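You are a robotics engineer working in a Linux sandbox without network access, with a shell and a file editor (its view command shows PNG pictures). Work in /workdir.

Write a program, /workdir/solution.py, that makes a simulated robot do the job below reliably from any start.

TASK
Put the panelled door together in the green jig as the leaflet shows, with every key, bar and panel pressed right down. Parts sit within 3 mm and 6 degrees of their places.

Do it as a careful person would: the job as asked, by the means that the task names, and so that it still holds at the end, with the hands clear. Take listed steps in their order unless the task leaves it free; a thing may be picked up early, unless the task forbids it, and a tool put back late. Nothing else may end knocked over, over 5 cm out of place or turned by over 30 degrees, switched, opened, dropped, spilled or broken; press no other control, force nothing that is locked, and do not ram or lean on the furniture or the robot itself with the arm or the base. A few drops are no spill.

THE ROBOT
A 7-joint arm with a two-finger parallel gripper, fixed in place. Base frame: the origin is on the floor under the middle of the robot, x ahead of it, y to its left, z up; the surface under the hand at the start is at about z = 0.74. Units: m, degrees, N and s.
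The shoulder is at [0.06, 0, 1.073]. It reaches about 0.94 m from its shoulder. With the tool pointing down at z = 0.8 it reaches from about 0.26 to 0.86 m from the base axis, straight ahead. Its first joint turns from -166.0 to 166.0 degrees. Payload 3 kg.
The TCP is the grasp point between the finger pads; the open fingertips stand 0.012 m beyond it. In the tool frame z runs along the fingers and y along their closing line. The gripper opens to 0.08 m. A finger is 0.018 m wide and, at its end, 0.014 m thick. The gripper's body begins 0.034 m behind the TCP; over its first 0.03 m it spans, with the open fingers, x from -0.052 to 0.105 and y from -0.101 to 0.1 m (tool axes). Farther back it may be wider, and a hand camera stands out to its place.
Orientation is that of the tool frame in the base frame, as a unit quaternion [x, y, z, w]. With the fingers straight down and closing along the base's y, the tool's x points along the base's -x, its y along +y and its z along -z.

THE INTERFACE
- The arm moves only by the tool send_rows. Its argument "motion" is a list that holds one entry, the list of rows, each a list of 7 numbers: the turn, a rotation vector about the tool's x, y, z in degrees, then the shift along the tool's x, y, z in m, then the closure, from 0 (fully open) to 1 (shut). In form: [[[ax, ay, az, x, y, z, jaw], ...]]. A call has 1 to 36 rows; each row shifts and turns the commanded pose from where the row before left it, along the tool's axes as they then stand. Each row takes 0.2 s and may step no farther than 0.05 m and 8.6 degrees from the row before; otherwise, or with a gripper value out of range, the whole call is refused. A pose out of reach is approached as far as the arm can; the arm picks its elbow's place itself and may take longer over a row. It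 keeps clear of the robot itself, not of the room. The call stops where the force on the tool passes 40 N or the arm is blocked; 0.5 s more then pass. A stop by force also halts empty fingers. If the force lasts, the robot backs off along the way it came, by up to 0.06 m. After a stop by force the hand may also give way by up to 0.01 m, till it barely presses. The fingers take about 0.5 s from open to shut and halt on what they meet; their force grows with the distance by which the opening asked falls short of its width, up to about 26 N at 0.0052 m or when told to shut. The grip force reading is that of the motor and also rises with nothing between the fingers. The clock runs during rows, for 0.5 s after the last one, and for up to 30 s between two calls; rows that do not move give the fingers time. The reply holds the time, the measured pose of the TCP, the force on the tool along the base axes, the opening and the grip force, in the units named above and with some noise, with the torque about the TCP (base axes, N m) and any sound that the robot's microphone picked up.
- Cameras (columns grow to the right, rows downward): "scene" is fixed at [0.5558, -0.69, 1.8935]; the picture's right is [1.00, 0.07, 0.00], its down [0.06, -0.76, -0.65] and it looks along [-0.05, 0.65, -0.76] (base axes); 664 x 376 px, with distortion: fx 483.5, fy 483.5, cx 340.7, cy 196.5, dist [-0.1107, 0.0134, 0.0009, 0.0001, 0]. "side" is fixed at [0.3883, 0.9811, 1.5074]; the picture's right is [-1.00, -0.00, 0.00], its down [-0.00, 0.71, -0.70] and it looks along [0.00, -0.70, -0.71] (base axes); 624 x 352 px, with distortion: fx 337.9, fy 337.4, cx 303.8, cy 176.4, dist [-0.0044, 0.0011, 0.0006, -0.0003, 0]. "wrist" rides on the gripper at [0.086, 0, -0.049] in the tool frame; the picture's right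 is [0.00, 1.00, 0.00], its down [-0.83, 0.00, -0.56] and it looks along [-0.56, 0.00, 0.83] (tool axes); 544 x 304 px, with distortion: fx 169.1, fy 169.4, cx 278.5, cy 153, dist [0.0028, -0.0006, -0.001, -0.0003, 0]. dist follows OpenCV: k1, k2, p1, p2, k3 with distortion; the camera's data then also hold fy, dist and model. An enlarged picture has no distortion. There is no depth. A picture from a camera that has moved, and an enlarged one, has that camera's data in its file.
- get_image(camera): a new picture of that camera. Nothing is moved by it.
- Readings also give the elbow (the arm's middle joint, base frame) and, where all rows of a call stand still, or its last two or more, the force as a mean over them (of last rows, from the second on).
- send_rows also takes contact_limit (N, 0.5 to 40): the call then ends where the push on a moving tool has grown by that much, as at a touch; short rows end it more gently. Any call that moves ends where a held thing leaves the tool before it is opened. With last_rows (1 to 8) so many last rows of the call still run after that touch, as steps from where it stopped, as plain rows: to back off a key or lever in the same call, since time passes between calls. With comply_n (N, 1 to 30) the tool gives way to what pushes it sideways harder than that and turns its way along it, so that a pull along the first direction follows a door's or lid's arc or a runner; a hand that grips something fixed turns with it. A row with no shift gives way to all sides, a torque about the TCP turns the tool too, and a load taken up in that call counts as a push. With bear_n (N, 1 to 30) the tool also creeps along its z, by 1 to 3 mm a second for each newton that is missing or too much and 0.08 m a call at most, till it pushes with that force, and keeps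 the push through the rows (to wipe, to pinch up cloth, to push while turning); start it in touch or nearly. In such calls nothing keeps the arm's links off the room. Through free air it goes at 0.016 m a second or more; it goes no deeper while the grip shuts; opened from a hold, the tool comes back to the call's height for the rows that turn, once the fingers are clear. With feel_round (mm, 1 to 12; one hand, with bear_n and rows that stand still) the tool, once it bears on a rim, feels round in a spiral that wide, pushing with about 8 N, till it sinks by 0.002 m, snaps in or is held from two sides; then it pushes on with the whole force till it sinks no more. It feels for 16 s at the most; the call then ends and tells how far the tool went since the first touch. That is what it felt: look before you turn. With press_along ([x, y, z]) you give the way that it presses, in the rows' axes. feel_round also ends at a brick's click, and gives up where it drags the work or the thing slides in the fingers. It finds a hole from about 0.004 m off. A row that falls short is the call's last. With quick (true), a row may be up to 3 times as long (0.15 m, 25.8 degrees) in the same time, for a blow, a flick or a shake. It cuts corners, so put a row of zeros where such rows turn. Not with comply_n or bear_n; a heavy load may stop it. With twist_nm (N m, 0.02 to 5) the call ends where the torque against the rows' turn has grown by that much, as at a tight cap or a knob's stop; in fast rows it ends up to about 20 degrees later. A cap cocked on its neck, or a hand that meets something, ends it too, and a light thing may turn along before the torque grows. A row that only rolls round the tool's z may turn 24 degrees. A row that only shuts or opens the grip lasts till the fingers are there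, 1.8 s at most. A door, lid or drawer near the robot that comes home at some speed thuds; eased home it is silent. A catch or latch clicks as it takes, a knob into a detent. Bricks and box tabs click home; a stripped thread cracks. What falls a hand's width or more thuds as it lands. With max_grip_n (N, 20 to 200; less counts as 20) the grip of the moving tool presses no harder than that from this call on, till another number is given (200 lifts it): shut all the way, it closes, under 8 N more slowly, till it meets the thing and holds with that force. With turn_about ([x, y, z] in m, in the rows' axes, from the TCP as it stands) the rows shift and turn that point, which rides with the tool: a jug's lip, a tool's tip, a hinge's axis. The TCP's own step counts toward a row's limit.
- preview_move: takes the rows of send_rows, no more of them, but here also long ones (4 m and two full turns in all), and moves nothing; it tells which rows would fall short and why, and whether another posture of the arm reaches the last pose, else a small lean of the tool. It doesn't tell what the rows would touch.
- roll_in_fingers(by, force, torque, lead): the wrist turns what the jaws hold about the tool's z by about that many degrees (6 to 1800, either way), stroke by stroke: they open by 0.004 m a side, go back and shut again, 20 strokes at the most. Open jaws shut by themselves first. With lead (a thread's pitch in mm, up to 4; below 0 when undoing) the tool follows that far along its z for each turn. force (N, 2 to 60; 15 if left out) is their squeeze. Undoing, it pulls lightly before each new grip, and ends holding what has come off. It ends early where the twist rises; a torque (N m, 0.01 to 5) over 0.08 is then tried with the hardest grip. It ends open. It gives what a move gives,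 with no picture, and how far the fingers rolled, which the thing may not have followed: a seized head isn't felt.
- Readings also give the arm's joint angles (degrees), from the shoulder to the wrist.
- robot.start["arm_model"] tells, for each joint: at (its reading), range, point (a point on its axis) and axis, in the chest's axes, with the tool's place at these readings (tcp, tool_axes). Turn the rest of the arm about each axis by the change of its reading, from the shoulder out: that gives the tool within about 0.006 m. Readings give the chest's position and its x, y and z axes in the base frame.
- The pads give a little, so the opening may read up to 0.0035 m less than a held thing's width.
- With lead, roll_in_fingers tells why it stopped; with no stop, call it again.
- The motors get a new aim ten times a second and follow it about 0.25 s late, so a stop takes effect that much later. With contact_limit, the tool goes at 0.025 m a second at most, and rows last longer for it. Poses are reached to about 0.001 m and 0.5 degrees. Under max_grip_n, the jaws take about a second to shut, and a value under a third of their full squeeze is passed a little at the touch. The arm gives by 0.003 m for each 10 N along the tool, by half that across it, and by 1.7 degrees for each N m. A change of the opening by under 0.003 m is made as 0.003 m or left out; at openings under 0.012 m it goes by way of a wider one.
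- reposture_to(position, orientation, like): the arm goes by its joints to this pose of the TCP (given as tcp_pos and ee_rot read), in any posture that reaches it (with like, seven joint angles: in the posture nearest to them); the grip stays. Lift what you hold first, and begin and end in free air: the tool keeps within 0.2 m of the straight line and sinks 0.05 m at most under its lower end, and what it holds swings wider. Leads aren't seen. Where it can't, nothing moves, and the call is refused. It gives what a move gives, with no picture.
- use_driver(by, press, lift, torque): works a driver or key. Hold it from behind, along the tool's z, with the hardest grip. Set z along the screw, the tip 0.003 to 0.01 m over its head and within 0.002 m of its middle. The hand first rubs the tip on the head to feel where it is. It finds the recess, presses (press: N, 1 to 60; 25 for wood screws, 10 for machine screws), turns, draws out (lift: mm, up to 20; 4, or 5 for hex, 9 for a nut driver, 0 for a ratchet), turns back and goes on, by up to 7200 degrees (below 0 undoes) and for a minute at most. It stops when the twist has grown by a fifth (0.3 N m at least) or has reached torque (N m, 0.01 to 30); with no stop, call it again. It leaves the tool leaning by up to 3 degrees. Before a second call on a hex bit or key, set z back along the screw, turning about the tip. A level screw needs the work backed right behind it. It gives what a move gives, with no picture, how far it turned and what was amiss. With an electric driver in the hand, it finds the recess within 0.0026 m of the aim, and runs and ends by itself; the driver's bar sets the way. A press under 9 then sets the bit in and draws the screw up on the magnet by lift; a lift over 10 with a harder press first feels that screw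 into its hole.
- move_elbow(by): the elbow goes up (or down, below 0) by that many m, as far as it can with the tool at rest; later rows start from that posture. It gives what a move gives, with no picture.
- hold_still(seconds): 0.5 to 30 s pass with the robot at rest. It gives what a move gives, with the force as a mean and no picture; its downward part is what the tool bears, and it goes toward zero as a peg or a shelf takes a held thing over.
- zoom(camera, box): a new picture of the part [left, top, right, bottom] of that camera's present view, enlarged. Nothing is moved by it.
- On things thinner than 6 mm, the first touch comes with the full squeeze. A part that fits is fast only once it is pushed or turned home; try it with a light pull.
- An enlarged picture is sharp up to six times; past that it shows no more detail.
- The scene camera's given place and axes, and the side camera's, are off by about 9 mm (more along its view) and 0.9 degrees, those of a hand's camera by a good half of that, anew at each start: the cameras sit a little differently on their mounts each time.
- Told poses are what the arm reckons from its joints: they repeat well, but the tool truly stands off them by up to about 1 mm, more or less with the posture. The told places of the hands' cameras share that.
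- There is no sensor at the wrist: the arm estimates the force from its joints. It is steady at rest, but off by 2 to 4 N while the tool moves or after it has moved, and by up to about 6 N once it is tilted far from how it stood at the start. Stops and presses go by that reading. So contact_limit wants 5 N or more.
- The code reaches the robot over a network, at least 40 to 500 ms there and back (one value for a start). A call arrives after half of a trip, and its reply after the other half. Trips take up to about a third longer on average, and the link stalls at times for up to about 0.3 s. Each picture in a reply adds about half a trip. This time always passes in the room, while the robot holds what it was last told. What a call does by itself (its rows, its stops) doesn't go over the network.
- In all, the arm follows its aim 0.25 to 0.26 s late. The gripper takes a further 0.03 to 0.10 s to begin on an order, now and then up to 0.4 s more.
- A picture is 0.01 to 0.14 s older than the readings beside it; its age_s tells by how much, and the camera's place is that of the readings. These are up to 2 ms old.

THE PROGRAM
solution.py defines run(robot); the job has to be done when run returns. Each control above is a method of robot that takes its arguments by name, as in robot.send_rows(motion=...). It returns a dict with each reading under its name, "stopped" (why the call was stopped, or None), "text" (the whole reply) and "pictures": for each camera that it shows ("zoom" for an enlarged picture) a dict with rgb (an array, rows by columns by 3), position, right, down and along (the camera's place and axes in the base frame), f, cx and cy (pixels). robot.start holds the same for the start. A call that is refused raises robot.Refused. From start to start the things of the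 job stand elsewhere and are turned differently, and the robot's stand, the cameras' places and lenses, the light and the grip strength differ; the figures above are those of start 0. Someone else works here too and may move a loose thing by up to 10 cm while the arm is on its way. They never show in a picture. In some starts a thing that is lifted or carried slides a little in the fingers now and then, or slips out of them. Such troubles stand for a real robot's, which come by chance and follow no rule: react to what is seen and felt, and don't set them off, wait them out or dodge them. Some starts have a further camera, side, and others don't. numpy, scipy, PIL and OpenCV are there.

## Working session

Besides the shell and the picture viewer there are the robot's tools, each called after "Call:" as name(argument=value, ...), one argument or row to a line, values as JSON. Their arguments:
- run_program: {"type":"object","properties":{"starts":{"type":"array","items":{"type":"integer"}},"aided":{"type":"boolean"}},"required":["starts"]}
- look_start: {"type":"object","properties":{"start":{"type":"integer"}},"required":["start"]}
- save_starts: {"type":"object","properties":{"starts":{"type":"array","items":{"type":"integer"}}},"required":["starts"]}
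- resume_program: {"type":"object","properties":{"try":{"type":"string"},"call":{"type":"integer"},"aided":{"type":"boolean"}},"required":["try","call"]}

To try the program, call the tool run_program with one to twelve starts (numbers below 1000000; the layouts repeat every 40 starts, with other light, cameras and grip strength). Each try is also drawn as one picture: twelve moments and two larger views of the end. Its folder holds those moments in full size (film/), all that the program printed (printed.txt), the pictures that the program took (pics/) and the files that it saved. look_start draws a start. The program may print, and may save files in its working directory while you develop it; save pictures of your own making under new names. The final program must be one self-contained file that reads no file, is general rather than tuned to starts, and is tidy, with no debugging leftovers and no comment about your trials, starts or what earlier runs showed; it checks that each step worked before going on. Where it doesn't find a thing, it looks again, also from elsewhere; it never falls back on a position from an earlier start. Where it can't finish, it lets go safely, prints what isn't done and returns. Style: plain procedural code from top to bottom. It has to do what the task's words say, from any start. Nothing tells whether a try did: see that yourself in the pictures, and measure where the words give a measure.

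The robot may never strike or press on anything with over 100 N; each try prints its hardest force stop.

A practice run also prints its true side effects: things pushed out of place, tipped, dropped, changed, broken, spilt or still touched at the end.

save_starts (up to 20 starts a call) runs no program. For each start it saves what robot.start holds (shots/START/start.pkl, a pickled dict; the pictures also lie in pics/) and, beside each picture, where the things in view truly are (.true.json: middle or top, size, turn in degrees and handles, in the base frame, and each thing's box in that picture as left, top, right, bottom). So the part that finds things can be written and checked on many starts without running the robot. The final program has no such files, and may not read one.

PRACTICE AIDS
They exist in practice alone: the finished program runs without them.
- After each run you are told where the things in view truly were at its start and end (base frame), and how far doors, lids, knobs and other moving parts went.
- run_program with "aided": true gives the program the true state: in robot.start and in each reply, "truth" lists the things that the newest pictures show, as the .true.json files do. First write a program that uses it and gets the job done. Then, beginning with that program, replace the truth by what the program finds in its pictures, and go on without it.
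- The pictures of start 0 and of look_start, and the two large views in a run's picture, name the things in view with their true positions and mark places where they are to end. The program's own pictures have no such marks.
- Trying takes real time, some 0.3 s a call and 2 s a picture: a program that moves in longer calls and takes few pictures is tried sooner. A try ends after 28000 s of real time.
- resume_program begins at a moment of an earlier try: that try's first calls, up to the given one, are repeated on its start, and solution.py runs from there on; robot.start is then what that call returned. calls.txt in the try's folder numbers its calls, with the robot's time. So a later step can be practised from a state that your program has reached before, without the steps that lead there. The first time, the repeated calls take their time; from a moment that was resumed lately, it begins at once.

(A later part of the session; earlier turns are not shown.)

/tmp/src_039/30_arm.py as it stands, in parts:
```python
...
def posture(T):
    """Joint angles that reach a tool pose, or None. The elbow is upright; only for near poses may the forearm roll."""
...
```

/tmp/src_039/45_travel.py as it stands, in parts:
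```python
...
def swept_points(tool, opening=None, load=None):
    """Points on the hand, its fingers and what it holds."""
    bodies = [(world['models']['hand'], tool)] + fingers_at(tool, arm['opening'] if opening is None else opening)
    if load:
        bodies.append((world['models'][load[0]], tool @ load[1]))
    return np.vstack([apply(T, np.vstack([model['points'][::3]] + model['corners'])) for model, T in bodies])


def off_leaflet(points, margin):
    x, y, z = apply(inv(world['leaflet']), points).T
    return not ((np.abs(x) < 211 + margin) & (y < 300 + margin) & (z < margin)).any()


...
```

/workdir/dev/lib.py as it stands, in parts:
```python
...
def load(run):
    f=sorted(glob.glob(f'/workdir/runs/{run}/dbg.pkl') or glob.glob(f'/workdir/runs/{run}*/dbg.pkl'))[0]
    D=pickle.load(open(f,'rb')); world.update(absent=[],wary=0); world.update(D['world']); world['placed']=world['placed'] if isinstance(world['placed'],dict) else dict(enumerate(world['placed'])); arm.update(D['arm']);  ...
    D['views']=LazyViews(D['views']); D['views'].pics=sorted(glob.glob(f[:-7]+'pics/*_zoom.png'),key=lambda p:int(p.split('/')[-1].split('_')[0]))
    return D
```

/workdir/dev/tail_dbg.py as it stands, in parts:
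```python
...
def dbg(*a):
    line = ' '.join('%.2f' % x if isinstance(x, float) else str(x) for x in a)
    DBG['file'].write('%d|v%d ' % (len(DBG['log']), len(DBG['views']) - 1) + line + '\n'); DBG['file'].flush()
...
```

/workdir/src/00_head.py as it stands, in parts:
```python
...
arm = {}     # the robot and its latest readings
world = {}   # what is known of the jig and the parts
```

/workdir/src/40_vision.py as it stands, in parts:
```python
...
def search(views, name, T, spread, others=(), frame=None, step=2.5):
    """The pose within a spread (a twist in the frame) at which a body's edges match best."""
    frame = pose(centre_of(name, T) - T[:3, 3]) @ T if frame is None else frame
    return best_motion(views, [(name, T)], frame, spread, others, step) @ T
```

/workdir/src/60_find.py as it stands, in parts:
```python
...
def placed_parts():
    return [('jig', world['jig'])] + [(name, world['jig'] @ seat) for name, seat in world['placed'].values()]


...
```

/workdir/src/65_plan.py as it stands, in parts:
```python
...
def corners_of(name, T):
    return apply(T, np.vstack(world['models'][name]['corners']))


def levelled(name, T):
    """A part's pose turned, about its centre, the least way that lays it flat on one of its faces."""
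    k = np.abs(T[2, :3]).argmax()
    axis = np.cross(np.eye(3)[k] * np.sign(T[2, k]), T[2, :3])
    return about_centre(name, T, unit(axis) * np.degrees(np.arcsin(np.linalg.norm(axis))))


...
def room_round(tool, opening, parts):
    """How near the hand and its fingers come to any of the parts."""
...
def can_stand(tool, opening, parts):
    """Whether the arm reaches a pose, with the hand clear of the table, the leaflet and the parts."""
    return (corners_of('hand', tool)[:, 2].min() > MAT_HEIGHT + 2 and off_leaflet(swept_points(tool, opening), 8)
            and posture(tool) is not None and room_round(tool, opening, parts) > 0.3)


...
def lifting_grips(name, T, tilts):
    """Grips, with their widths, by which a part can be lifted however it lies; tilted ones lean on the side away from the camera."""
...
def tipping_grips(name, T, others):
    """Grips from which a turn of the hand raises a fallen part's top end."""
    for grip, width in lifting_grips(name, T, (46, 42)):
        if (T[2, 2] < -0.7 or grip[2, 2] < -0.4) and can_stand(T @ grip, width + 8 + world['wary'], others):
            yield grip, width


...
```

```bash
cd /workdir && export OMP_NUM_THREADS=1 && awk -F'|' '$1>=466' runs/045_start91/dbg.txt | grep -v "steer\|rated" | cut -c1-130 | head -60
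```

```text
468|v97 last look [655.81  -6.59 746.41] 3.61 0.62
471|v97 feel 15 short -0.29 [-0.3  0.3 -1. ] None
472|v97 grip 11.40 [ 0.1  -0.42  0.29 -0.21 -0.09  0.09] [-0.4  0.3 -0.7]
472|v97 roomiest [ 0.06 -0.06  0.01]
474|v97 STOP reposture_to the held thing left the tool; the commanded pose is now the measured one
474|v97 LOST cross bar [ 1.41  6.68 38.8 ]
474|v97 -- call 473
478|v99 examine cross bar [514.32 229.67 780.37] 4.72 0.37 moved 14.54
482|v101 examine cross bar [531.12 216.93 786.16] 36.25 0.26 moved 24.84
489|v104 examine cross bar [680.02 316.33 730.22] 3.33 0.00 moved 24.44
495|v107 examine cross bar [412.48 419.12 733.67] 0.80 0.00 moved 20.08
501|v110 examine cross bar [417.76 534.54 760.38] 35.27 0.24 moved 15.40
501|v110 -- call 500
507|v113 examine cross bar [684.37 -34.69 746.95] 3.11 0.86 moved 1.46
507|v113 off [213.65 293.22  12.77]
507|v113 plan fit [-19.    0.   14.5   0.  180.    0. ] (12, 10)
510|v114 last look [684.45 -34.55 747.01] 3.24 0.57
513|v114 feel 15 short -0.00 [-0.2  0.1  0.2] None
514|v114 grip 11.40 [-0.08  0.19 -0.1  -0.16 -0.2   0.04] [-0.3  0.1  0.3]
514|v114 roomiest [ 0.06 -0.06  0.01]
517|v115 load [0.71 0.8  0.8 ] [-0.49 -0.32 -0.2  -0.   -0.25  0.35]
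519|v116 load [0.8  0.81 0.88] [-0.15 -0.06 -0.04 -0.01 -0.14 -0.01]
519|v116 door [-0.21 -0.04  0.23 -0.01 -0.01  0.  ]
522|v116 BAR XA (12, 12) send_rows
522|v116 feel 7.48 short 2.45 [-2.5  0.3  6.3] None
522|v116 first 10.98
522|v116 left 10.98 [  0.32  -0.17 -10.98   0.08  -0.34   0.32]
523|v117 load [0.6  0.57 0.46] [-0.04  0.14 -0.01 -0.02 -0.04 -0.26]
523|v117 off [ 0.67  0.42 11.6 ]
529|v117 BAR XA (11, 11) send_rows
529|v117 feel 22.90 short 8.30 [ 1.1  1.2 -0.5] stopped in row 10: the force on the tool
529|v117 touch 11.30
530|v117 BAR XA (10, 10) send_rows
530|v117 bear 8 10.30 [0.6 1.7 8.1] None
531|v117 BAR XA (5, 6) send_rows
531|v117 rub 1.20 8 [ 0.4 -0.3 -5.9] over 4.20 [ 0.8 -0.3  4.9] None
532|v117 BAR S- (0, 3, 4) send_rows
532|v117 BAR XA (0, 0) send_rows
532|v117 rub 1.80 8 [ 1.3 -0.4 -5.3] over -1.10 [3.6 0.  7. ] None
533|v117 bear 15 0.00 [ 1.1 -2.1 16.6] None
534|v117 bear 22 0.00 [-0.6 -3.  21.4] None
536|v117 BAR S- (0, 0, 0) send_rows
536|v117 BAR XA (0, 9) send_rows
536|v117 press 0.00
539|v117 feel 23.51 short 2.71 [0.2 1.8 1.1] stopped in row 12: the force on the tool
539|v117 touch 5.11
540|v117 BAR S- (0, 1, 2) send_rows
540|v117 BAR XA (0, 5) send_rows
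540|v117 bear 8 2.61 [ 0.4  2.  -0.3] None
541|v117 BAR S- (0, 3, 4) send_rows
541|v117 BAR XA (0, 0) send_rows
541|v117 rub 1.20 8 [ 1.7  0.1 -5. ] over -0.19 [1.4 0.7 8.9] None
542|v117 bear 15 0.11 [ 0.8  0.6 15.1] None
543|v117 bear 22 0.11 [-1.5 -1.  22.3] None
544|v117 bear 29 0.11 [-3.8 -2.5 29.2] None
546|v117 BAR S- (0, 0, 0) send_rows
546|v117 BAR XA (0, 9) send_rows
546|v117 press 0.11
549|v117 BAR S- (0, 1, 2) send_rows
549|v117 BAR XA (0, 5) send_rows
```

```bash
cd /workdir && python - <<'E'
import glob,re,collections
picks=collections.Counter(); lost=collections.Counter(); seen=set()
for f in sorted(glob.glob('runs/*/dbg.txt')):
    run=f.split('/')[1]
    if run[:3] not in ('016','017','018','019','029','039','040','042','045'): continue
    step=None; L=[]
    for l in open(f):
        m=re.search(r'===== (\d+) (.*)',l)
        if m: step=m.group(2).strip()
        if re.search(r'\|v\d+ grip ',l): picks[step]+=1
        if 'left the tool' in l: lost[step]+=1; L.append((l.split('|')[0],step,l.split()[2]))
    if L: print(run,L)
print(picks); print(lost)
E
cat src/60_find.py
```

```text
017_start14 [('301', None, 'reposture_to'), ('301', None, "['stopped:"), ('463', None, 'reposture_to'), ('463', None, "['stopped:"), ('599', None, 'send_rows'), ('599', None, "['stopped")]
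017_start6 [('270', None, 'reposture_to'), ('270', None, "['stopped:")]
018_start18 [('91', 'rail', 'send_rows'), ('619', 'walnut panel', 'send_rows')]
018_start23 [('535', 'oak panel', 'send_rows')]
019_start23 [('335', 'key', 'reposture_to'), ('408', 'middle bar', 'send_rows')]
019_start6 [('127', 'rail', 'send_rows')]
029_start1 [('339', 'middle bar', 'send_rows')]
029_start21 [('417', 'cross bar', 'reposture_to')]
029_start23 [('358', 'key', 'reposture_to'), ('627', 'walnut panel', 'reposture_to')]
029_start39 [('425', 'oak panel', 'reposture_to')]
029_start5 [('59', 'stile', 'reposture_to')]
039_start68 [('201', 'key', 'send_rows'), ('233', 'key', 'reposture_to')]
045_start80 [('352', 'middle bar', 'reposture_to')]
045_start83 [('67', 'stile', 'reposture_to')]
045_start88 [('640', 'walnut panel', 'reposture_to')]
045_start91 [('66', 'stile', 'send_rows'), ('474', 'cross bar', 'reposture_to')]
045_start92 [('40', 'stile', 'send_rows'), ('456', 'cross bar', 'reposture_to')]
045_start94 [('455', 'cross bar', 'send_rows'), ('472', 'cross bar', 'reposture_to')]
045_start97 [('394', 'cross bar', 'reposture_to'), ('484', 'cross bar', 'reposture_to')]
Counter({'key': 300, 'walnut panel': 220, 'cross bar': 157, 'stile': 125, 'rail': 117, 'oak panel': 107, 'middle bar': 90, None: 78})
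Counter({None: 8, 'cross bar': 7, 'key': 4, 'stile': 4, 'walnut panel': 3, 'middle bar': 3, 'rail': 2, 'oak panel': 2})


# ---------------------------------------------------------------- finding the loose parts

def placed_parts():
    return [('jig', world['jig'])] + [(name, world['jig'] @ seat) for name, seat in world['placed'].values()]


def fixed_parts():
    return placed_parts() + [('leaflet', world['leaflet'])]


def tint(view, name):
    """A picture in which the part's wood is brighter than table and mats."""
    return np.log(cv2.GaussianBlur(view['image'], (0, 0), 0.8) + 8) @ np.float32(KIT[name]['tint'])


def table_area(view, ground):
    """Which points of a plan view lie within the blue table top."""
    pixels = project(view, ground)
    r, g, b = np.log(sample(cv2.blur(view['image'], (5, 5)), pixels) + 8).transpose(2, 0, 1)
    seen = in_picture(view, pixels, 2)
    cool = cv2.erode(np.uint8(seen & (r - b < min(np.percentile((r - b)[seen], 10) + 0.15, 0.15))), np.ones((3, 3)))
    area = np.zeros(seen.shape, np.uint8)
    if cool.any():
        cv2.fillConvexPoly(area, cv2.convexHull(cv2.findNonZero(cool)), 1)
    return seen & (cv2.dilate(area, np.ones((5, 5))) > 0)


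def candidates(view, name, middle, known):
    """Level poses at which a view's colours suggest a part, best first, with their contrast."""
    model, step = world['models'][name], 2.0
    height = KIT[name]['face']
    ground = grid(pose((*middle[:2], MAT_HEIGHT + height)), 320, step)
    local = grid(np.eye(4), step * (model['high'][0] // step + 12), step, height - 0.1)
    body = inside(model, local)
    ring = cv2.dilate(np.uint8(body), np.ones((9, 9))) - cv2.dilate(np.uint8(body), np.ones((3, 3)))
    yaws = range(0, KIT[name]['symmetry'], int(np.clip(300 / model['high'][0], 2, 15)))
    score, yaws = best_matches(sample(tint(view, name), project(view, ground)),
                               np.float32(body / body.sum() - ring / ring.sum()), yaws)
    peaks = (score == cv2.dilate(score, np.ones((7, 7)))) & (score > 0.2) & table_area(view, ground)
    spots, score, yaws = ground[peaks], score[peaks], yaws[peaks]
    free = ~hidden(spots, view['eye'][:3, 3], bodies_of(known) + view['fingers'])
    return [(pose(spots[k] - (0, 0, height), yaws[k]), score[k]) for k in np.argsort(-score) if free[k]]


def overlaps(name, T, parts):
    core = apply(T, world['models'][name]['core'])
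    return any(inside(m, apply(inv(S), core)).mean() > 0.15 for m, S in bodies_of(parts)
               if np.linalg.norm(S[:3, 3] - T[:3, 3]) < m['high'][0] + world['models'][name]['high'][0] + 50)


def mistaken(views, name, T, agreed, others):
    """Whether the shorter part of the same build, laid against either end, explains the views much better."""
    shorter = {'stile': 'rail', 'middle bar': 'cross bar'}.get(name)
    if shorter is None:
        return False
    length, _, height = world['models'][name]['high'] - world['models'][shorter]['high']
    return any(fit(views, shorter, T @ pose((x, 0, height)), (2, 1, 1, 1, 1, 1), others)[1] > agreed + 0.22
               for x in (length, -length))


def parts_in(view, names, middle):
    """The loose parts of these kinds that a wide view shows."""
    found = []
    for name in names:
        missing = KIT[name]['count'] - sum(n == name for n, _ in placed_parts())
        known, tried, rated = fixed_parts() + found, [(n, T) for n, T in world['absent'] if n == name], []
        for T, contrast in candidates(view, name, middle, known) if missing else []:
            if len(rated) > missing + 3 or overlaps(name, T, known + tried):
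                continue
            agreed = 1.0
            if name != 'key':
                turns = (0, 180) if KIT[name]['symmetry'] == 360 else (0,)
                spread = (10 + 0.16 * world['models'][name]['high'][0], 7, 0, 0, 0, 3)
                starts = [search([view], name, T @ pose(yaw=a), spread, step=1.3) for a in turns]
                T, agreed = max((fit([view], name, S, (3, 3, 3, 3, 2, 3), bodies_of(known), reaches=(3, 2)) for S in starts),
                                key=lambda f: f[1])
            tried.append((name, T))
            rated.append((agreed, contrast, T))
        rated.sort(key=lambda r: -r[0] * r[1])
        if rated: dbg('rated', name, ' '.join('%.2f/%.2f' % r[:2] for r in rated))  #dev
        for agreed, contrast, T in rated:
            if (missing and np.greater((agreed, contrast), KIT[name]['glimpse']).all()
                    and not overlaps(name, T, fixed_parts() + found) and not mistaken([view], name, T, agreed, bodies_of(known))):
                found.append((name, T))
                missing -= 1
    return found


def survey(name, near=None):
    """Looks over the table, from one place after another, till a part of this kind shows; first round a point, if given."""
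    left = name in ('stile', 'rail', 'key')
    side, kinds = (-1, list(KIT)[:3]) if left else (1, list(KIT)[3:])
    spots = [(360 * side, -10), (450 * side, 70), (280 * side, -110), (0, 0), (-360 * side, -10)]
    for middle in [near] * (near is not None) + [apply(world['jig'], (x, y, 0)) for x, y in spots]:
        heading = bearing_of(middle)
        view = view_of(middle, grid(pose(middle, yaw_of(world['jig'])), 210, 420).reshape(-1, 3),
                       itertools.product((430, 390), (heading, heading + 180), (5, 15, 25, 35)))
        if view:
            found = parts_in(view, kinds, middle)
            dbg_draw(view, found)  #dev
            found.sort(key=lambda part: np.linalg.norm(part[1][:2, 3] - (0 if near is None else near[:2])))
            world['loose'] = found + [(n, T) for n, T in world['loose'] if n not in kinds]
            if any(n == name for n, _ in found):
                return
    world['absent'] = []


def settled(name, T):
    """Where a part that is let go in this pose comes to rest, unless it topples."""
    points, below = world['models'][name]['points'], bodies_of(placed_parts())
    while apply(T, points)[:, 2].min() > MAT_HEIGHT + 1 and not any(
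            inside(model, apply(inv(S) @ T, points), -1).any() for model, S in below):
        T = lowered(T, 2)
    return T


def about_centre(name, T, degrees):
    """A pose turned about the part's centre, by a rotation vector in its own frame."""
    centre = centre_of(name, np.eye(4))
    return T @ pose(centre) @ turn(degrees) @ pose(-centre)


def best_pose(views, name, guess, others):
    """The pose near a guess that explains the views best, however the part lies, and how well it does."""
    size = world['models'][name]['high'][0]
    spread = np.array([14, 14, 16, 0, 0, np.clip(400 / size, 4, 15)])
    starts = [[guess]]
    if name == 'key':
        level = pose(centre_of(name, guess)) @ pose(-centre_of(name, np.eye(4)))
        starts += [[about_centre(name, level @ pose(yaw=yaw), lie) for yaw in range(0, 180, 30)]
                   for lie in ((0, 0, 0), (90, 0, 0), (0, 90, 0))]

    def refined(T, spread, step):
        frame = pose(centre_of(name, T), yaw_of(T))
        T = search(views, name, T, spread, others, frame, step)
        T = search(views, name, T, np.minimum(spread, (2, 2, 2, 5, 60 / size, 60 / size)), others, frame, step / 2)
        T, agreed = fit(views, name, T, (3, 3, 3, 5, 5, 5), others)
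        return T, agreed * (corners_of(name, T)[:, 2].min() > TABLE_HEIGHT - 3.5 and not overlaps(name, T, placed_parts()))

    fits = []
    for group in starts:
        fits = sorted(fits + [refined(T, spread, 6) for T in group], key=lambda f: -f[1])
        if fits[0][1] > 0.66:
            return fits[0]
    leaning = (*spread[:3] / 2, 30, np.clip(1200 / size, 10, 30), spread[5])
    for T in [guess] * (name != 'key') + [T for T, _ in fits[:4]]:
        fits = sorted(fits + [refined(T, leaning, 6)], key=lambda f: -f[1])
        if fits[0][1] > 0.66:
            break
    return fits[0]


def close_views(name, T, turns):
    """Views of a part from near by, from headings that are turned so far off the arm's own."""
    centre = centre_of(name, T)
    away = 130 + 0.7 * world['models'][name]['high'][0]
    views = [view_of(centre, box_of(name, T, 24),
                     itertools.product((away, away + 40), bearing_of(centre) + turned * np.array([1, 4, 2.5, 0]), (25, 12, 35, 45, 55)))
             for turned in turns]
    return [view for view in views if view]


def examine(name, guess, others):
    """The exact pose of a part that lies near the guess, and the views that show it; None if it isn't there."""
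    top = None if upright(guess) else guess[:3, 2]
    for turns in ((-35, 35), (50, -20)):
        views = close_views(name, guess, turns)
        if not views:
            return None
        T, agreed = best_pose(views, name, guess, bodies_of(others))
        dbg('examine', name, T[:3, 3], lean_of(T), agreed, 'moved', np.linalg.norm(centre_of(name, T) - centre_of(name, guess)))  #dev
        for view in views: dbg_draw(view, [(name, T)])  #dev
        if agreed < 0.3 or agreed > KIT[name]['sure'] + 0.12 and np.linalg.norm(centre_of(name, T) - centre_of(name, guess)) < 8:
            break
        guess = T
    if name == 'key' and world['spots'] and not upright(T):
        # A key's two ends look alike; one that has toppled off the mat lies with its top outward.
        top = unit(centre_of(name, T) - np.mean(world['spots'], 0)) if top is None else top
        T = T if T[:3, 2] @ (top + (0, 0, 2)) > 0 else about_centre(name, T, (180, 0, 0))
    return (T, views) if agreed > KIT[name]['sure'] and not mistaken(views, name, T, agreed, bodies_of(others)) else None


def locate(name):
    """Finds a loose part of a kind and takes it off the list; gives its exact pose and close views of it, or None."""
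    near = None
    for _ in range(4):
        if not any(n == name for n, _ in world['loose']):
            survey(name, near)
        part = next((p for p in world['loose'] if p[0] == name), None)
        if part is None:
            return None
        world['loose'] = [p for p in world['loose'] if p is not part]
        found = examine(*part, placed_parts() + world['loose'])
        if found:
            return found
        world['absent'] += [part] * (near is not None)
        near, world['loose'] = np.r_[part[1][:2, 3], MAT_HEIGHT], []
    return None
```

```bash
cd /workdir && export OMP_NUM_THREADS=1 && awk '/===== 5/{f=1} f' runs/045_start96/dbg.txt | grep -v "steer\|rated" | cut -c1-130 | head -90
```

```text
205|v44 ===== 5 key
205|v44 -- call 205
209|v46 examine key [115.23 442.07 746.48] 89.27 0.72 moved 18.79
213|v48 examine key [115.35 442.5  745.97] 88.86 0.75 moved 0.60
213|v48 off [394.76  53.31  44.21]
213|v48 plan shift [ -0.    -8.73  12.33 -68.44 -68.44 -69.82] (np.float64(24.0), 8)
216|v49 last look [129.62 463.12 745.63] 90.65 0.52
219|v49 feel 15.14 short 0.48 [-0.5 -0.7 -0.6] None
220|v49 grip 23.00 [-0.3   0.17 -0.59  0.19 -0.27  0.08] [-0.2 -1.5  0.3]
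223|v50 load [0.64 0.69 0.69] [-0.2  -0.52 -0.42  0.05 -0.18 -0.07]
224|v50 feel 40.35 short -0.16 [-0.7 -1.8  0.3] None
225|v50 feel 6.50 short 0.94 [-0.3 -1.4  1.4] None
227|v50 -- call 227
232|v52 examine key [260.82 569.5  753.2 ] 88.87 0.59 moved 0.63
232|v52 off [249.3  122.23  36.94]
232|v52 plan shift [ -0.    -8.72  12.33 -68.45 -68.45 -69.81] (np.float64(24.0), 8)
235|v53 last look [275.1  589.99 753.82] 90.06 0.81
238|v53 feel 15.02 short -0.33 [ 0.  -0.8 -1.6] None
239|v53 grip 23.00 [ 0.53  0.37  0.25 -0.03  0.16  0.04] [ 0.  -0.8 -1.6]
242|v54 load [0.62 0.59 0.69] [-0.14 -0.51 -0.02 -0.08  0.14  0.06]
243|v54 feel 39.94 short -0.24 [-0.2 -1.4 -0.4] None
244|v54 feel 6.50 short 1.26 [-0.8 -1.2  1.8] None
246|v54 -- call 246
251|v56 examine key [260.35 568.75 754.51] 89.88 0.62 moved 0.79
251|v56 off [249.81 121.31  35.47]
251|v56 plan shift [ -0.    -8.52  12.48 -69.19 -69.19 -69.34] (np.float64(24.0), 8)
254|v57 last look [274.8  589.19 754.09] 89.90 0.80
257|v57 feel 14.50 short -0.24 [-0.5 -1.  -0.8] None
258|v57 grip 23.00 [ 0.07 -0.4  -0.26  0.05  0.04 -0.07] [-1.2 -1.4 -1.4]
261|v58 load [0.41 0.4  0.44] [-0.14  0.06 -0.   -0.2   0.03  0.4 ]
262|v58 feel 39.93 short -0.16 [-0.2 -1.  -1.1] None
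263|v58 feel 6.50 short 1.64 [-0.1 -1.2 -0.3] stopped in row 6: the force on the tool 
265|v58 -- call 265
270|v60 examine key [275.62 590.1  754.29] 91.71 0.57 moved 0.86
270|v60 off [248.98 122.42  36.53]
270|v60 plan shift [  0.    -8.84  12.24 -68.02 -68.02 -70.08] (np.float64(24.0), 8)
273|v61 last look [275.43 589.89 753.9 ] 89.92 0.82
276|v61 feel 14.83 short -0.46 [-0.3 -0.6 -1.5] None
277|v61 grip 23.00 [-0.08 -0.55  0.46 -0.13  0.03 -0.02] [-0.2 -0.6 -1.3]
280|v62 load [0.41 0.38 0.43] [-0.1   0.09 -0.09 -0.11 -0.19  0.24]
281|v62 feel 40.01 short 0.73 [-0.1 -1.5 -0.8] None
282|v62 feel 6.50 short 1.43 [ 0.  -1.1  0.9] None
284|v62 -- call 284
289|v64 examine key [260.89 569.08 754.36] 89.35 0.61 moved 1.05
289|v64 off [249.24 121.74  35.63]
289|v64 plan shift [ -0.    -8.63  12.4  -68.8  -68.8  -69.59] (np.float64(24.0), 8)
292|v65 last look [275.11 589.64 754.19] 89.79 0.81
295|v65 feel 14.54 short 0.64 [ 0.5 -1.1 -0.3] None
296|v65 grip 23.00 [ 0.26 -0.63 -0.43 -0.17 -0.09  0.24] [ 0.5 -1.2 -0.3]
299|v66 load [0.66 0.66 0.67] [-0.15 -0.53  0.03 -0.07  0.2  -0.  ]
300|v66 feel 39.89 short 0.22 [-1.  -0.5 -0.4] None
301|v66 feel 6.50 short 1.32 [-1.1 -1.1  0.3] stopped in row 6: the force on the tool 
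303|v66 -- call 303
308|v68 examine key [259.98 569.42 753.62] 89.05 0.57 moved 0.22
312|v70 examine key [260.21 569.69 753.58] 89.75 0.73 moved 0.42
312|v70 off [249.95 122.36  36.57]
312|v70 plan shift [  0.    -8.55  12.46 -69.1  -69.1  -69.4 ] (np.float64(24.0), 8)
315|v71 last look [274.48 590.12 753.77] 90.06 0.80
318|v71 feel 15.05 short 0.20 [-0.9 -1.3 -0.3] None
319|v71 grip 23.00 [ 0.21 -0.2  -0.3   0.2   0.11  0.12] [-0.9 -1.4 -0.3]
322|v72 load [0.64 0.65 0.66] [-0.11 -0.55 -0.15 -0.09  0.13  0.06]
323|v72 feel 40.08 short -0.66 [-0.3 -0.6 -0.4] None
324|v72 feel 6.50 short 1.14 [-0.6 -1.5 -0.2] stopped in row 6: the force on the tool 
326|v72 -- call 326
331|v74 examine key [260.68 569.15 753.86] 89.78 0.66 moved 0.40
331|v74 off [249.48 121.77  36.22]
331|v74 plan shift [ -0.    -8.54  12.47 -69.12 -69.12 -69.39] (np.float64(24.0), 8)
334|v75 last look [274.96 589.62 753.93] 89.90 0.82
337|v75 feel 14.84 short 0.10 [ 0.1 -1.3 -0.1] None
338|v75 grip 23.00 [-0.2  -0.45 -0.1  -0.    0.04  0.14] [ 0.1 -1.5 -0.3]
341|v76 load [0.65 0.64 0.65] [-0.17 -0.57 -0.03 -0.06  0.2  -0.02]
342|v76 feel 39.95 short 0.10 [-1.4 -0.9  0. ] None
343|v76 feel 6.50 short 1.40 [-1.5 -2.6  1.1] None
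345|v76 -- call 345
350|v78 examine key [260.7  569.25 753.74] 89.75 0.66 moved 0.32
350|v78 off [249.45 121.87  36.31]
350|v78 plan shift [ -0.    -8.55  12.46 -69.1  -69.1  -69.4 ] (np.float64(24.0), 8)
353|v79 last look [274.97 589.64 753.71] 89.96 0.81
356|v79 feel 14.75 short -0.17 [-0.1 -1.1 -0.1] None
357|v79 grip 23.00 [-0.02 -0.07  0.17 -0.16  0.06 -0.37] [-0.7 -2.5 -0.8]
360|v80 load [0.39 0.39 0.42] [-0.22 -0.06 -0.18 -0.12  0.06  0.3 ]
361|v80 feel 40.12 short -0.26 [-0.3 -0.8 -1.2] None
362|v80 feel 6.50 short 1.34 [-0.7 -1.9  2. ] None
364|v80 -- call 364
369|v82 examine key [261.01 569.26 753.96] 89.91 0.65 moved 0.72
369|v82 off [249.07 121.93  36.13]
369|v82 plan shift [ -0.    -8.52  12.49 -69.22 -69.22 -69.32] (np.float64(24.0), 8)
372|v83 last look [275.09 589.89 754.11] 89.91 0.80
375|v83 feel 14.86 short -0.25 [ 0.1 -1.4 -0.4] None
376|v83 grip 23.00 [-0.05 -0.39 -0.15  0.1  -0.04 -0.03] [ 0.2 -2.3 -0.5]
```

```bash
cd /workdir && cat src/40_vision.py; cat dev/tail_dbg.py; cat dev/show2.py; cat resume.sh
```

```text
# ---------------------------------------------------------------- pictures

def told_pose(shot):
    T = pose(np.array(shot['position']) * 1000)
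    T[:3, :3] = Rotation.from_matrix(np.array([shot['right'], shot['down'], shot['along']]).T).as_matrix()
    return T


def take(camera, points=None, most=4.0):
    """A new view, enlarged round the points (wrist camera only) by no more than most."""
    whole = arm['robot'].start['pictures'][camera]
    size = np.array(whole['rgb'].shape[1::-1])
    middle, span = size / 2, size
    if points is not None:
        lens = {'eye': arm['tool'] @ arm['mount'], 'f': whole['f'], 'centre': (whole['cx'], whole['cy'])}
        pixels = np.clip(project(lens, points), 0, size)
        span = size * np.clip(((np.ptp(pixels, axis=0) + 12) / size).max(), 1 / most, 1)
        middle = np.clip((pixels.min(0) + pixels.max(0)) / 2, span / 2, size - span / 2)
    box = np.r_[middle - span / 2, middle + span / 2].round().astype(int).tolist()
    shot = arm['robot'].zoom(camera=camera, box=box)['pictures']['zoom']
    view = {'image': shot['rgb'].astype(np.float32), 'f': shot['f'], 'centre': np.array([shot['cx'], shot['cy']]) - 0.5,
            'told': told_pose(shot), 'eye': told_pose(shot), 'fingers': []}
    if camera == 'wrist':
        view.update(reading=arm['tool'], opening=arm['opening'])
        mount_view(view)
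    dbg_view(view)  #dev
    return view


def mount_view(view):
    """Works out where the tool, the camera and the fingers truly were."""
    view['tool'] = pose(-arm['offset']) @ view['told'] @ inv(arm['told mount'])
    view['eye'] = view['tool'] @ arm['mount']
    view['fingers'] = fingers_at(view['tool'], view['opening'])


def fingers_at(tool, opening):
    return [(world['models']['finger'], tool @ pose(yaw=a) @ pose((0, opening / 2, 0))) for a in (0, 180)]


def bodies_of(parts):
    return [(world['models'][name], T) for name, T in parts]


def centre_of(name, T):
    model = world['models'][name]
    return apply(T, (model['low'] + model['high']) / 2)


def project(view, points):
    q = apply(inv(view['eye']), points)
    return q[..., :2] / np.maximum(q[..., 2:], 1) * view['f'] + view['centre']


def in_picture(view, pixels, margin=0):
    return ((pixels > margin) & (pixels < np.array(view['image'].shape[1::-1]) - 1 - margin)).all(-1)


def sample(image, pixels, how=cv2.INTER_LINEAR):
    """The image's values at a two-dimensional array of pixels."""
    pixels = np.clip(pixels, -9, 9999).astype(np.float32)
    return cv2.remap(image, pixels[..., 0], pixels[..., 1], how, borderMode=cv2.BORDER_REPLICATE)


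def grid(frame, half, step, z=0.0):
    """Points of a square grid in a frame's plane, rows along its y."""
    x, y = np.meshgrid(*2 * [np.arange(-half, half + step / 2, step)])
    return apply(frame, np.stack([x, y, 0 * x + z], -1))


# ---------------------------------------------------------------- fitting models to edges

def edges_of(view, model, T, others):
    """The edge points of a body that a view shows: their numbers, pixels and normals in the picture."""
    points = apply(T, model['points'])
    pixels = project(view, points)
    shown = np.flatnonzero(in_picture(view, pixels, 3))
    shown = shown[~hidden(points[shown], view['eye'][:3, 3], [(model, T)] + others + view['fingers'])]
    along = project(view, points[shown] + model['ways'][shown] @ T[:3, :3].T) - pixels[shown]
    return shown, pixels[shown], along[:, ::-1] * (-1, 1)


def outline(view, model, T, others, apart):
    """Numbers and weights of the edge points that lie clear of the next edge by some pixels."""
    shown, pixels, normals = edges_of(view, model, T, others)
    if len(shown) < 3:
        return shown, np.zeros(len(shown))
    length = np.linalg.norm(normals, axis=1) * model['spacing']
    weights = np.minimum(length / 3, 1)
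    if apart:
        near = [(m, S) for m, S in others + view['fingers'] if gap_between(model, T, m, S) < 30]
        for m, S in near:
            weights *= ~inside(m, apply(inv(S) @ T, model['points'][shown]), 1.2)
        crowd = np.vstack([pixels] + [edges_of(view, m, S, [(model, T)])[1] for m, S in near])
        offsets = crowd[cKDTree(crowd).query(pixels, min(16, len(crowd)))[1]] - pixels[:, None]
        across = np.abs((offsets * unit(normals)[:, None]).sum(-1))
        along = np.abs((offsets * unit(normals)[:, None, ::-1] * (1, -1)).sum(-1))
        weights *= np.where(((across > 0.4) & (across < apart) & (along < 1 + 0.6 * length[:, None])).any(1), 0.1, 1)
    return shown, weights


def gap_between(model, T, other, S):
    local = apply(inv(S) @ T, model['points'][::5])
    return np.linalg.norm(np.maximum(0, np.maximum(other['low'] - local, local - other['high'])), axis=1).min()


def edge_offsets(view, points, ways, reach):
    """For each point: how far across its edge the picture has one, how clear that is, and the pixels per mm."""
    pixels = project(view, points)
    along = unit(project(view, points + 0.1 * ways) - pixels)
    normals = along[:, ::-1] * (-1, 1)
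    steps = np.arange(-reach - 2, reach + 3)
    line = pixels[:, None] + steps[:, None] * normals[:, None]
    profile = sum(sample(view['image'], line + side * along[:, None], cv2.INTER_CUBIC) for side in (-1.5, 0, 1.5)) / 3
    slope = np.linalg.norm(profile[:, 2:] - profile[:, :-2], axis=-1) / 2
    clear = np.clip((slope[:, 1:-1] - 2) / (4 + 0.05 * profile[:, 2:-2].mean(-1)), 0, 2)
    clear *= (slope[:, 1:-1] >= slope[:, 2:]) & (slope[:, 1:-1] > slope[:, :-2]) & in_picture(view, line[:, 2:-2], 1)
    rows, best = np.arange(len(points)), (clear * np.exp(-2 * (steps[2:-2] / reach) ** 2)).argmax(1)
    a, b, c = (slope[rows, best + k] for k in range(3))
    offset = steps[best + 2] + np.clip(0.5 * (a - c) / np.minimum(a - 2 * b + c, -1e-6), -1, 1)
    q = apply(inv(view['eye']), points)
    gain = np.c_[normals, -(normals * q[:, :2]).sum(1) / q[:, 2]] * view['f'] / q[:, 2:]
    return offset, np.minimum(clear[rows, best], 1), gain @ view['eye'][:3, :3].T


def edge_equations(view, model, T, seen, reach):
    """Edge points, with their pixels per mm, their offsets from the picture's edges and their weights."""
    shown, weights = seen
    points = apply(T, model['points'][shown])
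    offset, clear, gain = edge_offsets(view, points, model['ways'][shown] @ T[:3, :3].T, max(reach, 3))
    return points, gain, offset, 0.3 * weights * clear / (1 + (offset / (0.3 * reach)) ** 2) ** 2


def agreement(views, name, T, others=()):
    """The share of a body's edges that the views bear out; its long edges and those at either end count alike."""
    model, agreed, total = world['models'][name], np.zeros(3), np.zeros(3)
    for view in views:
        shown, weights = outline(view, model, T, list(others), 2.0)
        if len(shown):
            points, ways = model['points'][shown], model['ways'][shown]
            offset, clear, _ = edge_offsets(view, apply(T, points), ways @ T[:3, :3].T, 3)
            group = np.where(np.abs(ways[:, 0]) > 0.9, 2, points[:, 0] > 0)
            agreed += np.bincount(group, weights * clear * np.exp(-0.5 * (offset / 0.8) ** 2), 3)
            total += np.bincount(group, weights, 3)
    return np.cbrt(np.prod((agreed + 2 * agreed.sum() / (total.sum() + 2)) / (total + 2)))


def jacobian_in(frame, points, gain):
    """How the offsets change with a twist given in a frame."""
    local = gain @ frame[:3, :3]
    return np.c_[local, np.radians(np.cross(apply(inv(frame), points), local))]


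def correction(views, parts, frame, sigma, others=(), start=np.eye(4), reaches=(6, 4, 3, 2)):
    """The small motion, held back by sigma (a twist in the frame), that lays parts on the edges in the views."""
    stiffness, C = np.array(sigma, float) ** -2, start
    for reach in reaches:
        moved = [(model, C @ T) for model, T in bodies_of(parts)]
        seen = [(view, k, outline(view, *moved[k], moved[:k] + moved[k + 1:] + list(others), 2.5 * (reach <= 3)))
                for view in views for k in range(len(parts))]
        for _ in range(3):
            H, b = np.diag(stiffness), -stiffness * untwist(inv(frame) @ C @ frame)
            for view, k, edges in seen:
                if len(edges[0]):
                    points, gain, offset, weight = edge_equations(view, moved[k][0], C @ parts[k][1], edges, reach)
                    J = jacobian_in(frame, points, gain)
                    H, b = H + J.T @ (J * weight[:, None]), b + J.T @ (weight * offset)
            C = frame @ twist(np.linalg.solve(H, b)) @ inv(frame) @ C
    return C


def fit(views, name, T, sigma, others=(), frame=None, prior=None, reaches=(6, 4, 3, 2)):
    """A body's pose refined from T, held near the prior, and how well the views agree with it."""
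    prior = T if prior is None else prior
    frame = pose(centre_of(name, prior) - prior[:3, 3]) @ prior if frame is None else frame
    T = correction(views, [(name, prior)], frame, sigma, others, T @ inv(prior), reaches) @ prior
    return T, agreement(views, name, T, others)


def edge_maps(view, blur):
    """How clearly an edge of each of twelve directions runs through each pixel."""
    if ('maps', blur) not in view:
        image = cv2.GaussianBlur(view['image'], (0, 0), 0.8)
        gx, gy = (cv2.Sobel(image, -1, k, 1 - k, scale=1 / 8) for k in (1, 0))
        xx, xy, yy = (cv2.GaussianBlur((a * b).sum(-1), (0, 0), 1) for a, b in ((gx, gx), (gx, gy), (gy, gy)))
        level = xx + yy + (4 + 0.06 * image.mean(-1)) ** 2
        maps = [((xx - yy) * np.cos(a) + 2 * xy * np.sin(a)) / level for a in np.radians(np.arange(0, 360, 30))]
        maps = [cv2.GaussianBlur((np.maximum(m, 0) ** 2).astype(np.float32), (0, 0), blur) for m in maps]
        view['maps', blur] = np.pad(maps, ((0, 0), (1, 1), (1, 1)))
    return view['maps', blur]


def best_motion(views, parts, frame, spread, others=(), step=2.5):
    """The motion within a spread (a twist in the frame), tried in steps of some pixels, after which the parts' edges match best."""
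    bodies, seen = bodies_of(parts), []
    for view in views:
        rows = []
        for k, (model, T) in enumerate(bodies):
            shown, weights = outline(view, model, T, bodies[:k] + bodies[k + 1:] + list(others), 0)
            rows.append(np.c_[apply(T, model['points'][shown]), apply(T, (model['points'] + model['ways'])[shown]), weights])
        rows = np.vstack(rows)
        seen += [(view, *np.split(rows[::1 + len(rows) // 250], (3, 6), 1))] * (len(rows) > 5)
    if not seen:
        return np.eye(4)
    (view, points, _, _), ranges = seen[0], []
    for axis, reach in zip(np.eye(6), spread):
        moved = project(view, apply(frame @ twist(axis) @ inv(frame), points)) - project(view, points)
        ranges.append(np.linspace(-reach, reach, 1 + 2 * int(np.ceil(reach * np.linalg.norm(moved, axis=1).mean() / step))))
    if np.prod([len(r) for r in ranges]) > 30000:
        C = best_motion(views, parts, frame, spread, others, 1.4 * step)
        return best_motion(views, [(name, C @ T) for name, T in parts], frame, [np.ptp(r[:2]) * 0.9 for r in ranges], others, step) @ C
    twists = np.stack(np.meshgrid(*ranges), -1).reshape(-1, 6)
    motions = np.tile(np.eye(4), (len(twists), 1, 1))
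    motions[:, :3, :3], motions[:, :3, 3] = Rotation.from_rotvec(twists[:, 3:], degrees=True).as_matrix(), twists[:, :3]
    motions = frame @ motions @ inv(frame)
    score = np.zeros(len(motions))
    for view, points, tips, weights in seen:
        maps = edge_maps(view, round(0.4 * step, 1))
        ends = np.c_[np.vstack([points, tips]), np.ones(2 * len(points))]
        for first in range(0, len(motions), 3000):
            q = (inv(view['eye']) @ motions[first:first + 3000])[:, :3].astype(np.float32) @ ends.T.astype(np.float32)
            (u, u2), (v, v2) = (np.split(q[:, k] / np.maximum(q[:, 2], 1) * view['f'], 2, 1) for k in (0, 1))
            way = np.round(np.arctan2(u2 - u, v - v2) * 12 / np.pi).astype(int) % 12
            column = np.clip(u + view['centre'][0] + 1.5, 0, maps.shape[2] - 1).astype(int)
            row = np.clip(v + view['centre'][1] + 1.5, 0, maps.shape[1] - 1).astype(int)
            score[first:first + 3000] += maps[way, row, column] @ weights[:, 0]
    return motions[score.argmax()]


def search(views, name, T, spread, others=(), frame=None, step=2.5):
    """The pose within a spread (a twist in the frame) at which a body's edges match best."""
    frame = pose(centre_of(name, T) - T[:3, 3]) @ T if frame is None else frame
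    return best_motion(views, [(name, T)], frame, spread, others, step) @ T


import pickle, time, traceback, resource
np.set_printoptions(suppress=True, linewidth=200, precision=2)
DBG = {'views': [], 'draws': [], 'log': [], 'file': None, 't0': time.time()}
def dbg(*a):
    line = ' '.join('%.2f' % x if isinstance(x, float) else str(x) for x in a)
    DBG['file'].write('%d|v%d ' % (len(DBG['log']), len(DBG['views']) - 1) + line + '\n'); DBG['file'].flush()
def dbg_view(v):
    v['n'] = len(DBG['views'])
    DBG['views'].append({k: x for k, x in v.items() if k not in ('image', 'fingers')})
def dbg_draw(v, parts):
    DBG['draws'].append((v['n'], [(n, T.copy()) for n, T in parts]))
def dbg_save():
    pickle.dump(dict(views=DBG['views'], snaps=DBG.get('snaps'), draws=DBG['draws'], log=DBG['log'], start=DBG['start'], world={k: x for k, x in world.items() if k != 'models'},
                     arm={k: x for k, x in arm.items() if k != 'robot'}), open('dbg.pkl', 'wb'))
def dbg_snap():
    import copy
    n = DBG.get('base', 0) + sum(not isinstance(o, str) for _, _, o in DBG['log'])
    DBG.setdefault('snaps', {})[n] = copy.deepcopy(({k: x for k, x in world.items() if k != 'models'}, {k: x for k, x in arm.items() if k != 'robot'}))
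    dbg('-- call', n); dbg_save()
def resume(robot, name, n):
    D = pickle.load(open('/workdir/runs/%s/dbg.pkl' % name, 'rb')); DBG['base'] = n
    w, a = D['snaps'][n]; robot.start = DBG['start'] = D['start']
    world.update({'wary': 0, **w}, models=kit_models()); arm.update(a, robot=robot)
class Rec:
    def __init__(s, r): s.r = r; s.start = r.start; s.Refused = r.Refused
    def __getattr__(s, k):
        def f(**a):
            try: o = getattr(s.r, k)(**a)
            except s.r.Refused as e:
                DBG['log'].append((k, a, str(e))); dbg('REFUSED', k, str(e)[:200]); raise
            DBG['log'].append((k, a, {x: y for x, y in o.items() if x != 'pictures'}))
            if o.get('stopped') and 'contact_limit' not in a: dbg('STOP', k, o['stopped'])
            for w in ('thud', 'sound', 'heard'):
                if w in o.get('text', ''): dbg('TEXT', [l for l in o['text'].split('\n') if w in l]); break
            if o.get('truth') and 'jig' in world:
                t = o['truth']; t = t['things'] if isinstance(t, dict) else t
                for x in t:
                    c = apply(inv(world['jig']), np.array(x['centre']) * 1000)
                    if 'mitred' in x['name'] and np.abs(c[:2]).max() < 130 and c[2] < 27 and len(world.get('placed', [])) >= 8:
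                        key = ('S' if 'stile' in x['name'] else 'R') + '-+'[int(c[:2].sum() > 0)]
                        z = (round(x['foot_top_z'][0] * 1000 - 754), round(x['foot_top_z'][1] * 1000 - 772), x['tilt'])
                        if np.abs(np.subtract(DBG.get(key, (0, 0, 0)), z)).max() > (0 if z == (0, 0, 0) else 1): DBG[key] = z; dbg('BAR', key, z, k)
                    if 'bar' in x['name'] and abs(c[0]) < 45 and abs(c[1]) < 8 and c[2] < 27:
                        key = 'M' if abs(c[0]) < 15 else 'XA' if c[0] < 0 else 'XB'
                        z = (round(x['foot_top_z'][0] * 1000 - (754 if key == 'M' else 759)), round(x['foot_top_z'][1] * 1000 - 772))
                        if DBG.get(key) != z: DBG[key] = z; dbg('BAR', key, z, k)
            return o
        return f
main = run
def run(robot):
    DBG['file'] = open('dbg.txt', 'w'); DBG['start'] = robot.start
    try: main(Rec(robot))
    except Exception: dbg(traceback.format_exc()); print(traceback.format_exc()[-600:])
    dbg_save()
    print('real', int(time.time() - DBG['t0']), 's; cpu', int(time.process_time()), 's; MB', resource.getrusage(resource.RUSAGE_SELF).ru_maxrss // 1024, 'calls', len(DBG['log']), 'placed', len(world.get('placed', [])))
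exec(open('/workdir/dev/lib.py').read())
ims=[]; sc=float(sys.argv[3])
for run,ks in eval(sys.argv[1]):
    D=load(run)
    for k in ks:
        v=D['views'][abs(k)]; d=[p for n,p in D['draws'] if n==k]
        ims.append(draw(v,(d[-1] if d else []),sc,flip='tool' in v,text=run[4:]+' '+str(k)))
mont(ims,int(sys.argv[2]),'/tmp/a.png')
#!/bin/bash
# usage: resume.sh TRY CALL [python statement]
cd /workdir
printf "\n\ndef run(robot):\n    resume(robot, '$1', $2)\n    ${3:-assemble()}\n" > /tmp/tail_resume.py
./build.sh /tmp/tail_resume.py
```

```bash
cd /workdir && export OMP_NUM_THREADS=1 && cat > /tmp/t1.py <<'E'
exec(open('/workdir/dev/lib.py').read())
D=load('045_start96')
w,a=D['snaps'][227]; world.update(w); arm.update(a)
T=[p for n,p in D['draws'] if n==52][-1][0][1]
print(T, [(n,S[:3,3]) for n,S in world['loose']], np.array(world['spots']))
name='key'; others=placed_parts()+[p for p in world['loose'][1:]]
flat=levelled(name,T)
for g,wd in lifting_grips(name,T,(46,42)): print('grip',g[2,2],wd,can_stand(T@g,wd+8,others), posture(T@g) is not None, corners_of('hand',T@g)[:,2].min(), off_leaflet(swept_points(T@g,wd+8),8), room_round(T@g,wd+8,others))
print(list(tipping_grips(name,T,others)))
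print(world['loose'][0])
E
python /tmp/t1.py; python dev/show2.py "[('045_start96',[-45,46,51,52])]" 2 1
```

```text
[[ -0.82   0.     0.57 260.82]
 [  0.57  -0.02   0.82 569.5 ]
 [  0.01   1.     0.02 753.2 ]
 [  0.     0.     0.     1.  ]] [('key', array([275.42, 590.55, 753.51])), ('key', array([281.84, 420.75, 748.  ])), ('key', array([243.84, 462.75, 748.  ]))] [[267.32 579.7  747.02]
 [185.02 616.99 747.27]
 [388.35 504.62 747.23]
 [242.26 382.15 746.38]]
grip -0.7328417412370234 24.0 True True 750.1590214764362 True 67.0262534441373
grip 0.7055604617144442 24.0 False True 750.1590214764362 True -1.2594885054816132
grip -6.285341033817491e-17 25.0 False True 749.5068479331059 True 2.5183047460527064
grip 8.212817935710659e-17 25.0 False True 749.5068479331059 True 55.82734536127805
grip -0.6835943312229869 24.0 True True 754.5228754685394 True 66.9264778446618
grip 0.6544088458509312 24.0 True True 754.5228754685394 True 3.6557233600723293
grip -5.712094608886342e-17 25.0 True True 753.8702742752444 True 3.305393987956336
grip 7.774107458343044e-17 25.0 True True 753.8702742752444 True 55.827345361278276
[(array([[ 0.  ,  1.  ,  0.  , -0.  ],
       [ 0.73, -0.  , -0.68, 11.72],
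       [-0.68,  0.  , -0.73, 21.56],
       [ 0.  ,  0.  ,  0.  ,  1.  ]]), np.float64(24.0)), (array([[ 0.  ,  1.  ,  0.  , -0.  ],
       [ 0.68, -0.  , -0.73, 11.82],
       [-0.73,  0.  , -0.68, 21.56],
       [ 0.  ,  0.  ,  0.  ,  1.  ]]), np.float64(24.0))]
('key', array([[ -0.82,  -0.  ,  -0.57, 275.42],
       [  0.57,   0.  ,  -0.82, 590.55],
       [  0.  ,  -1.  ,  -0.  , 753.51],
       [  0.  ,   0.  ,   0.  ,   1.  ]]))
```

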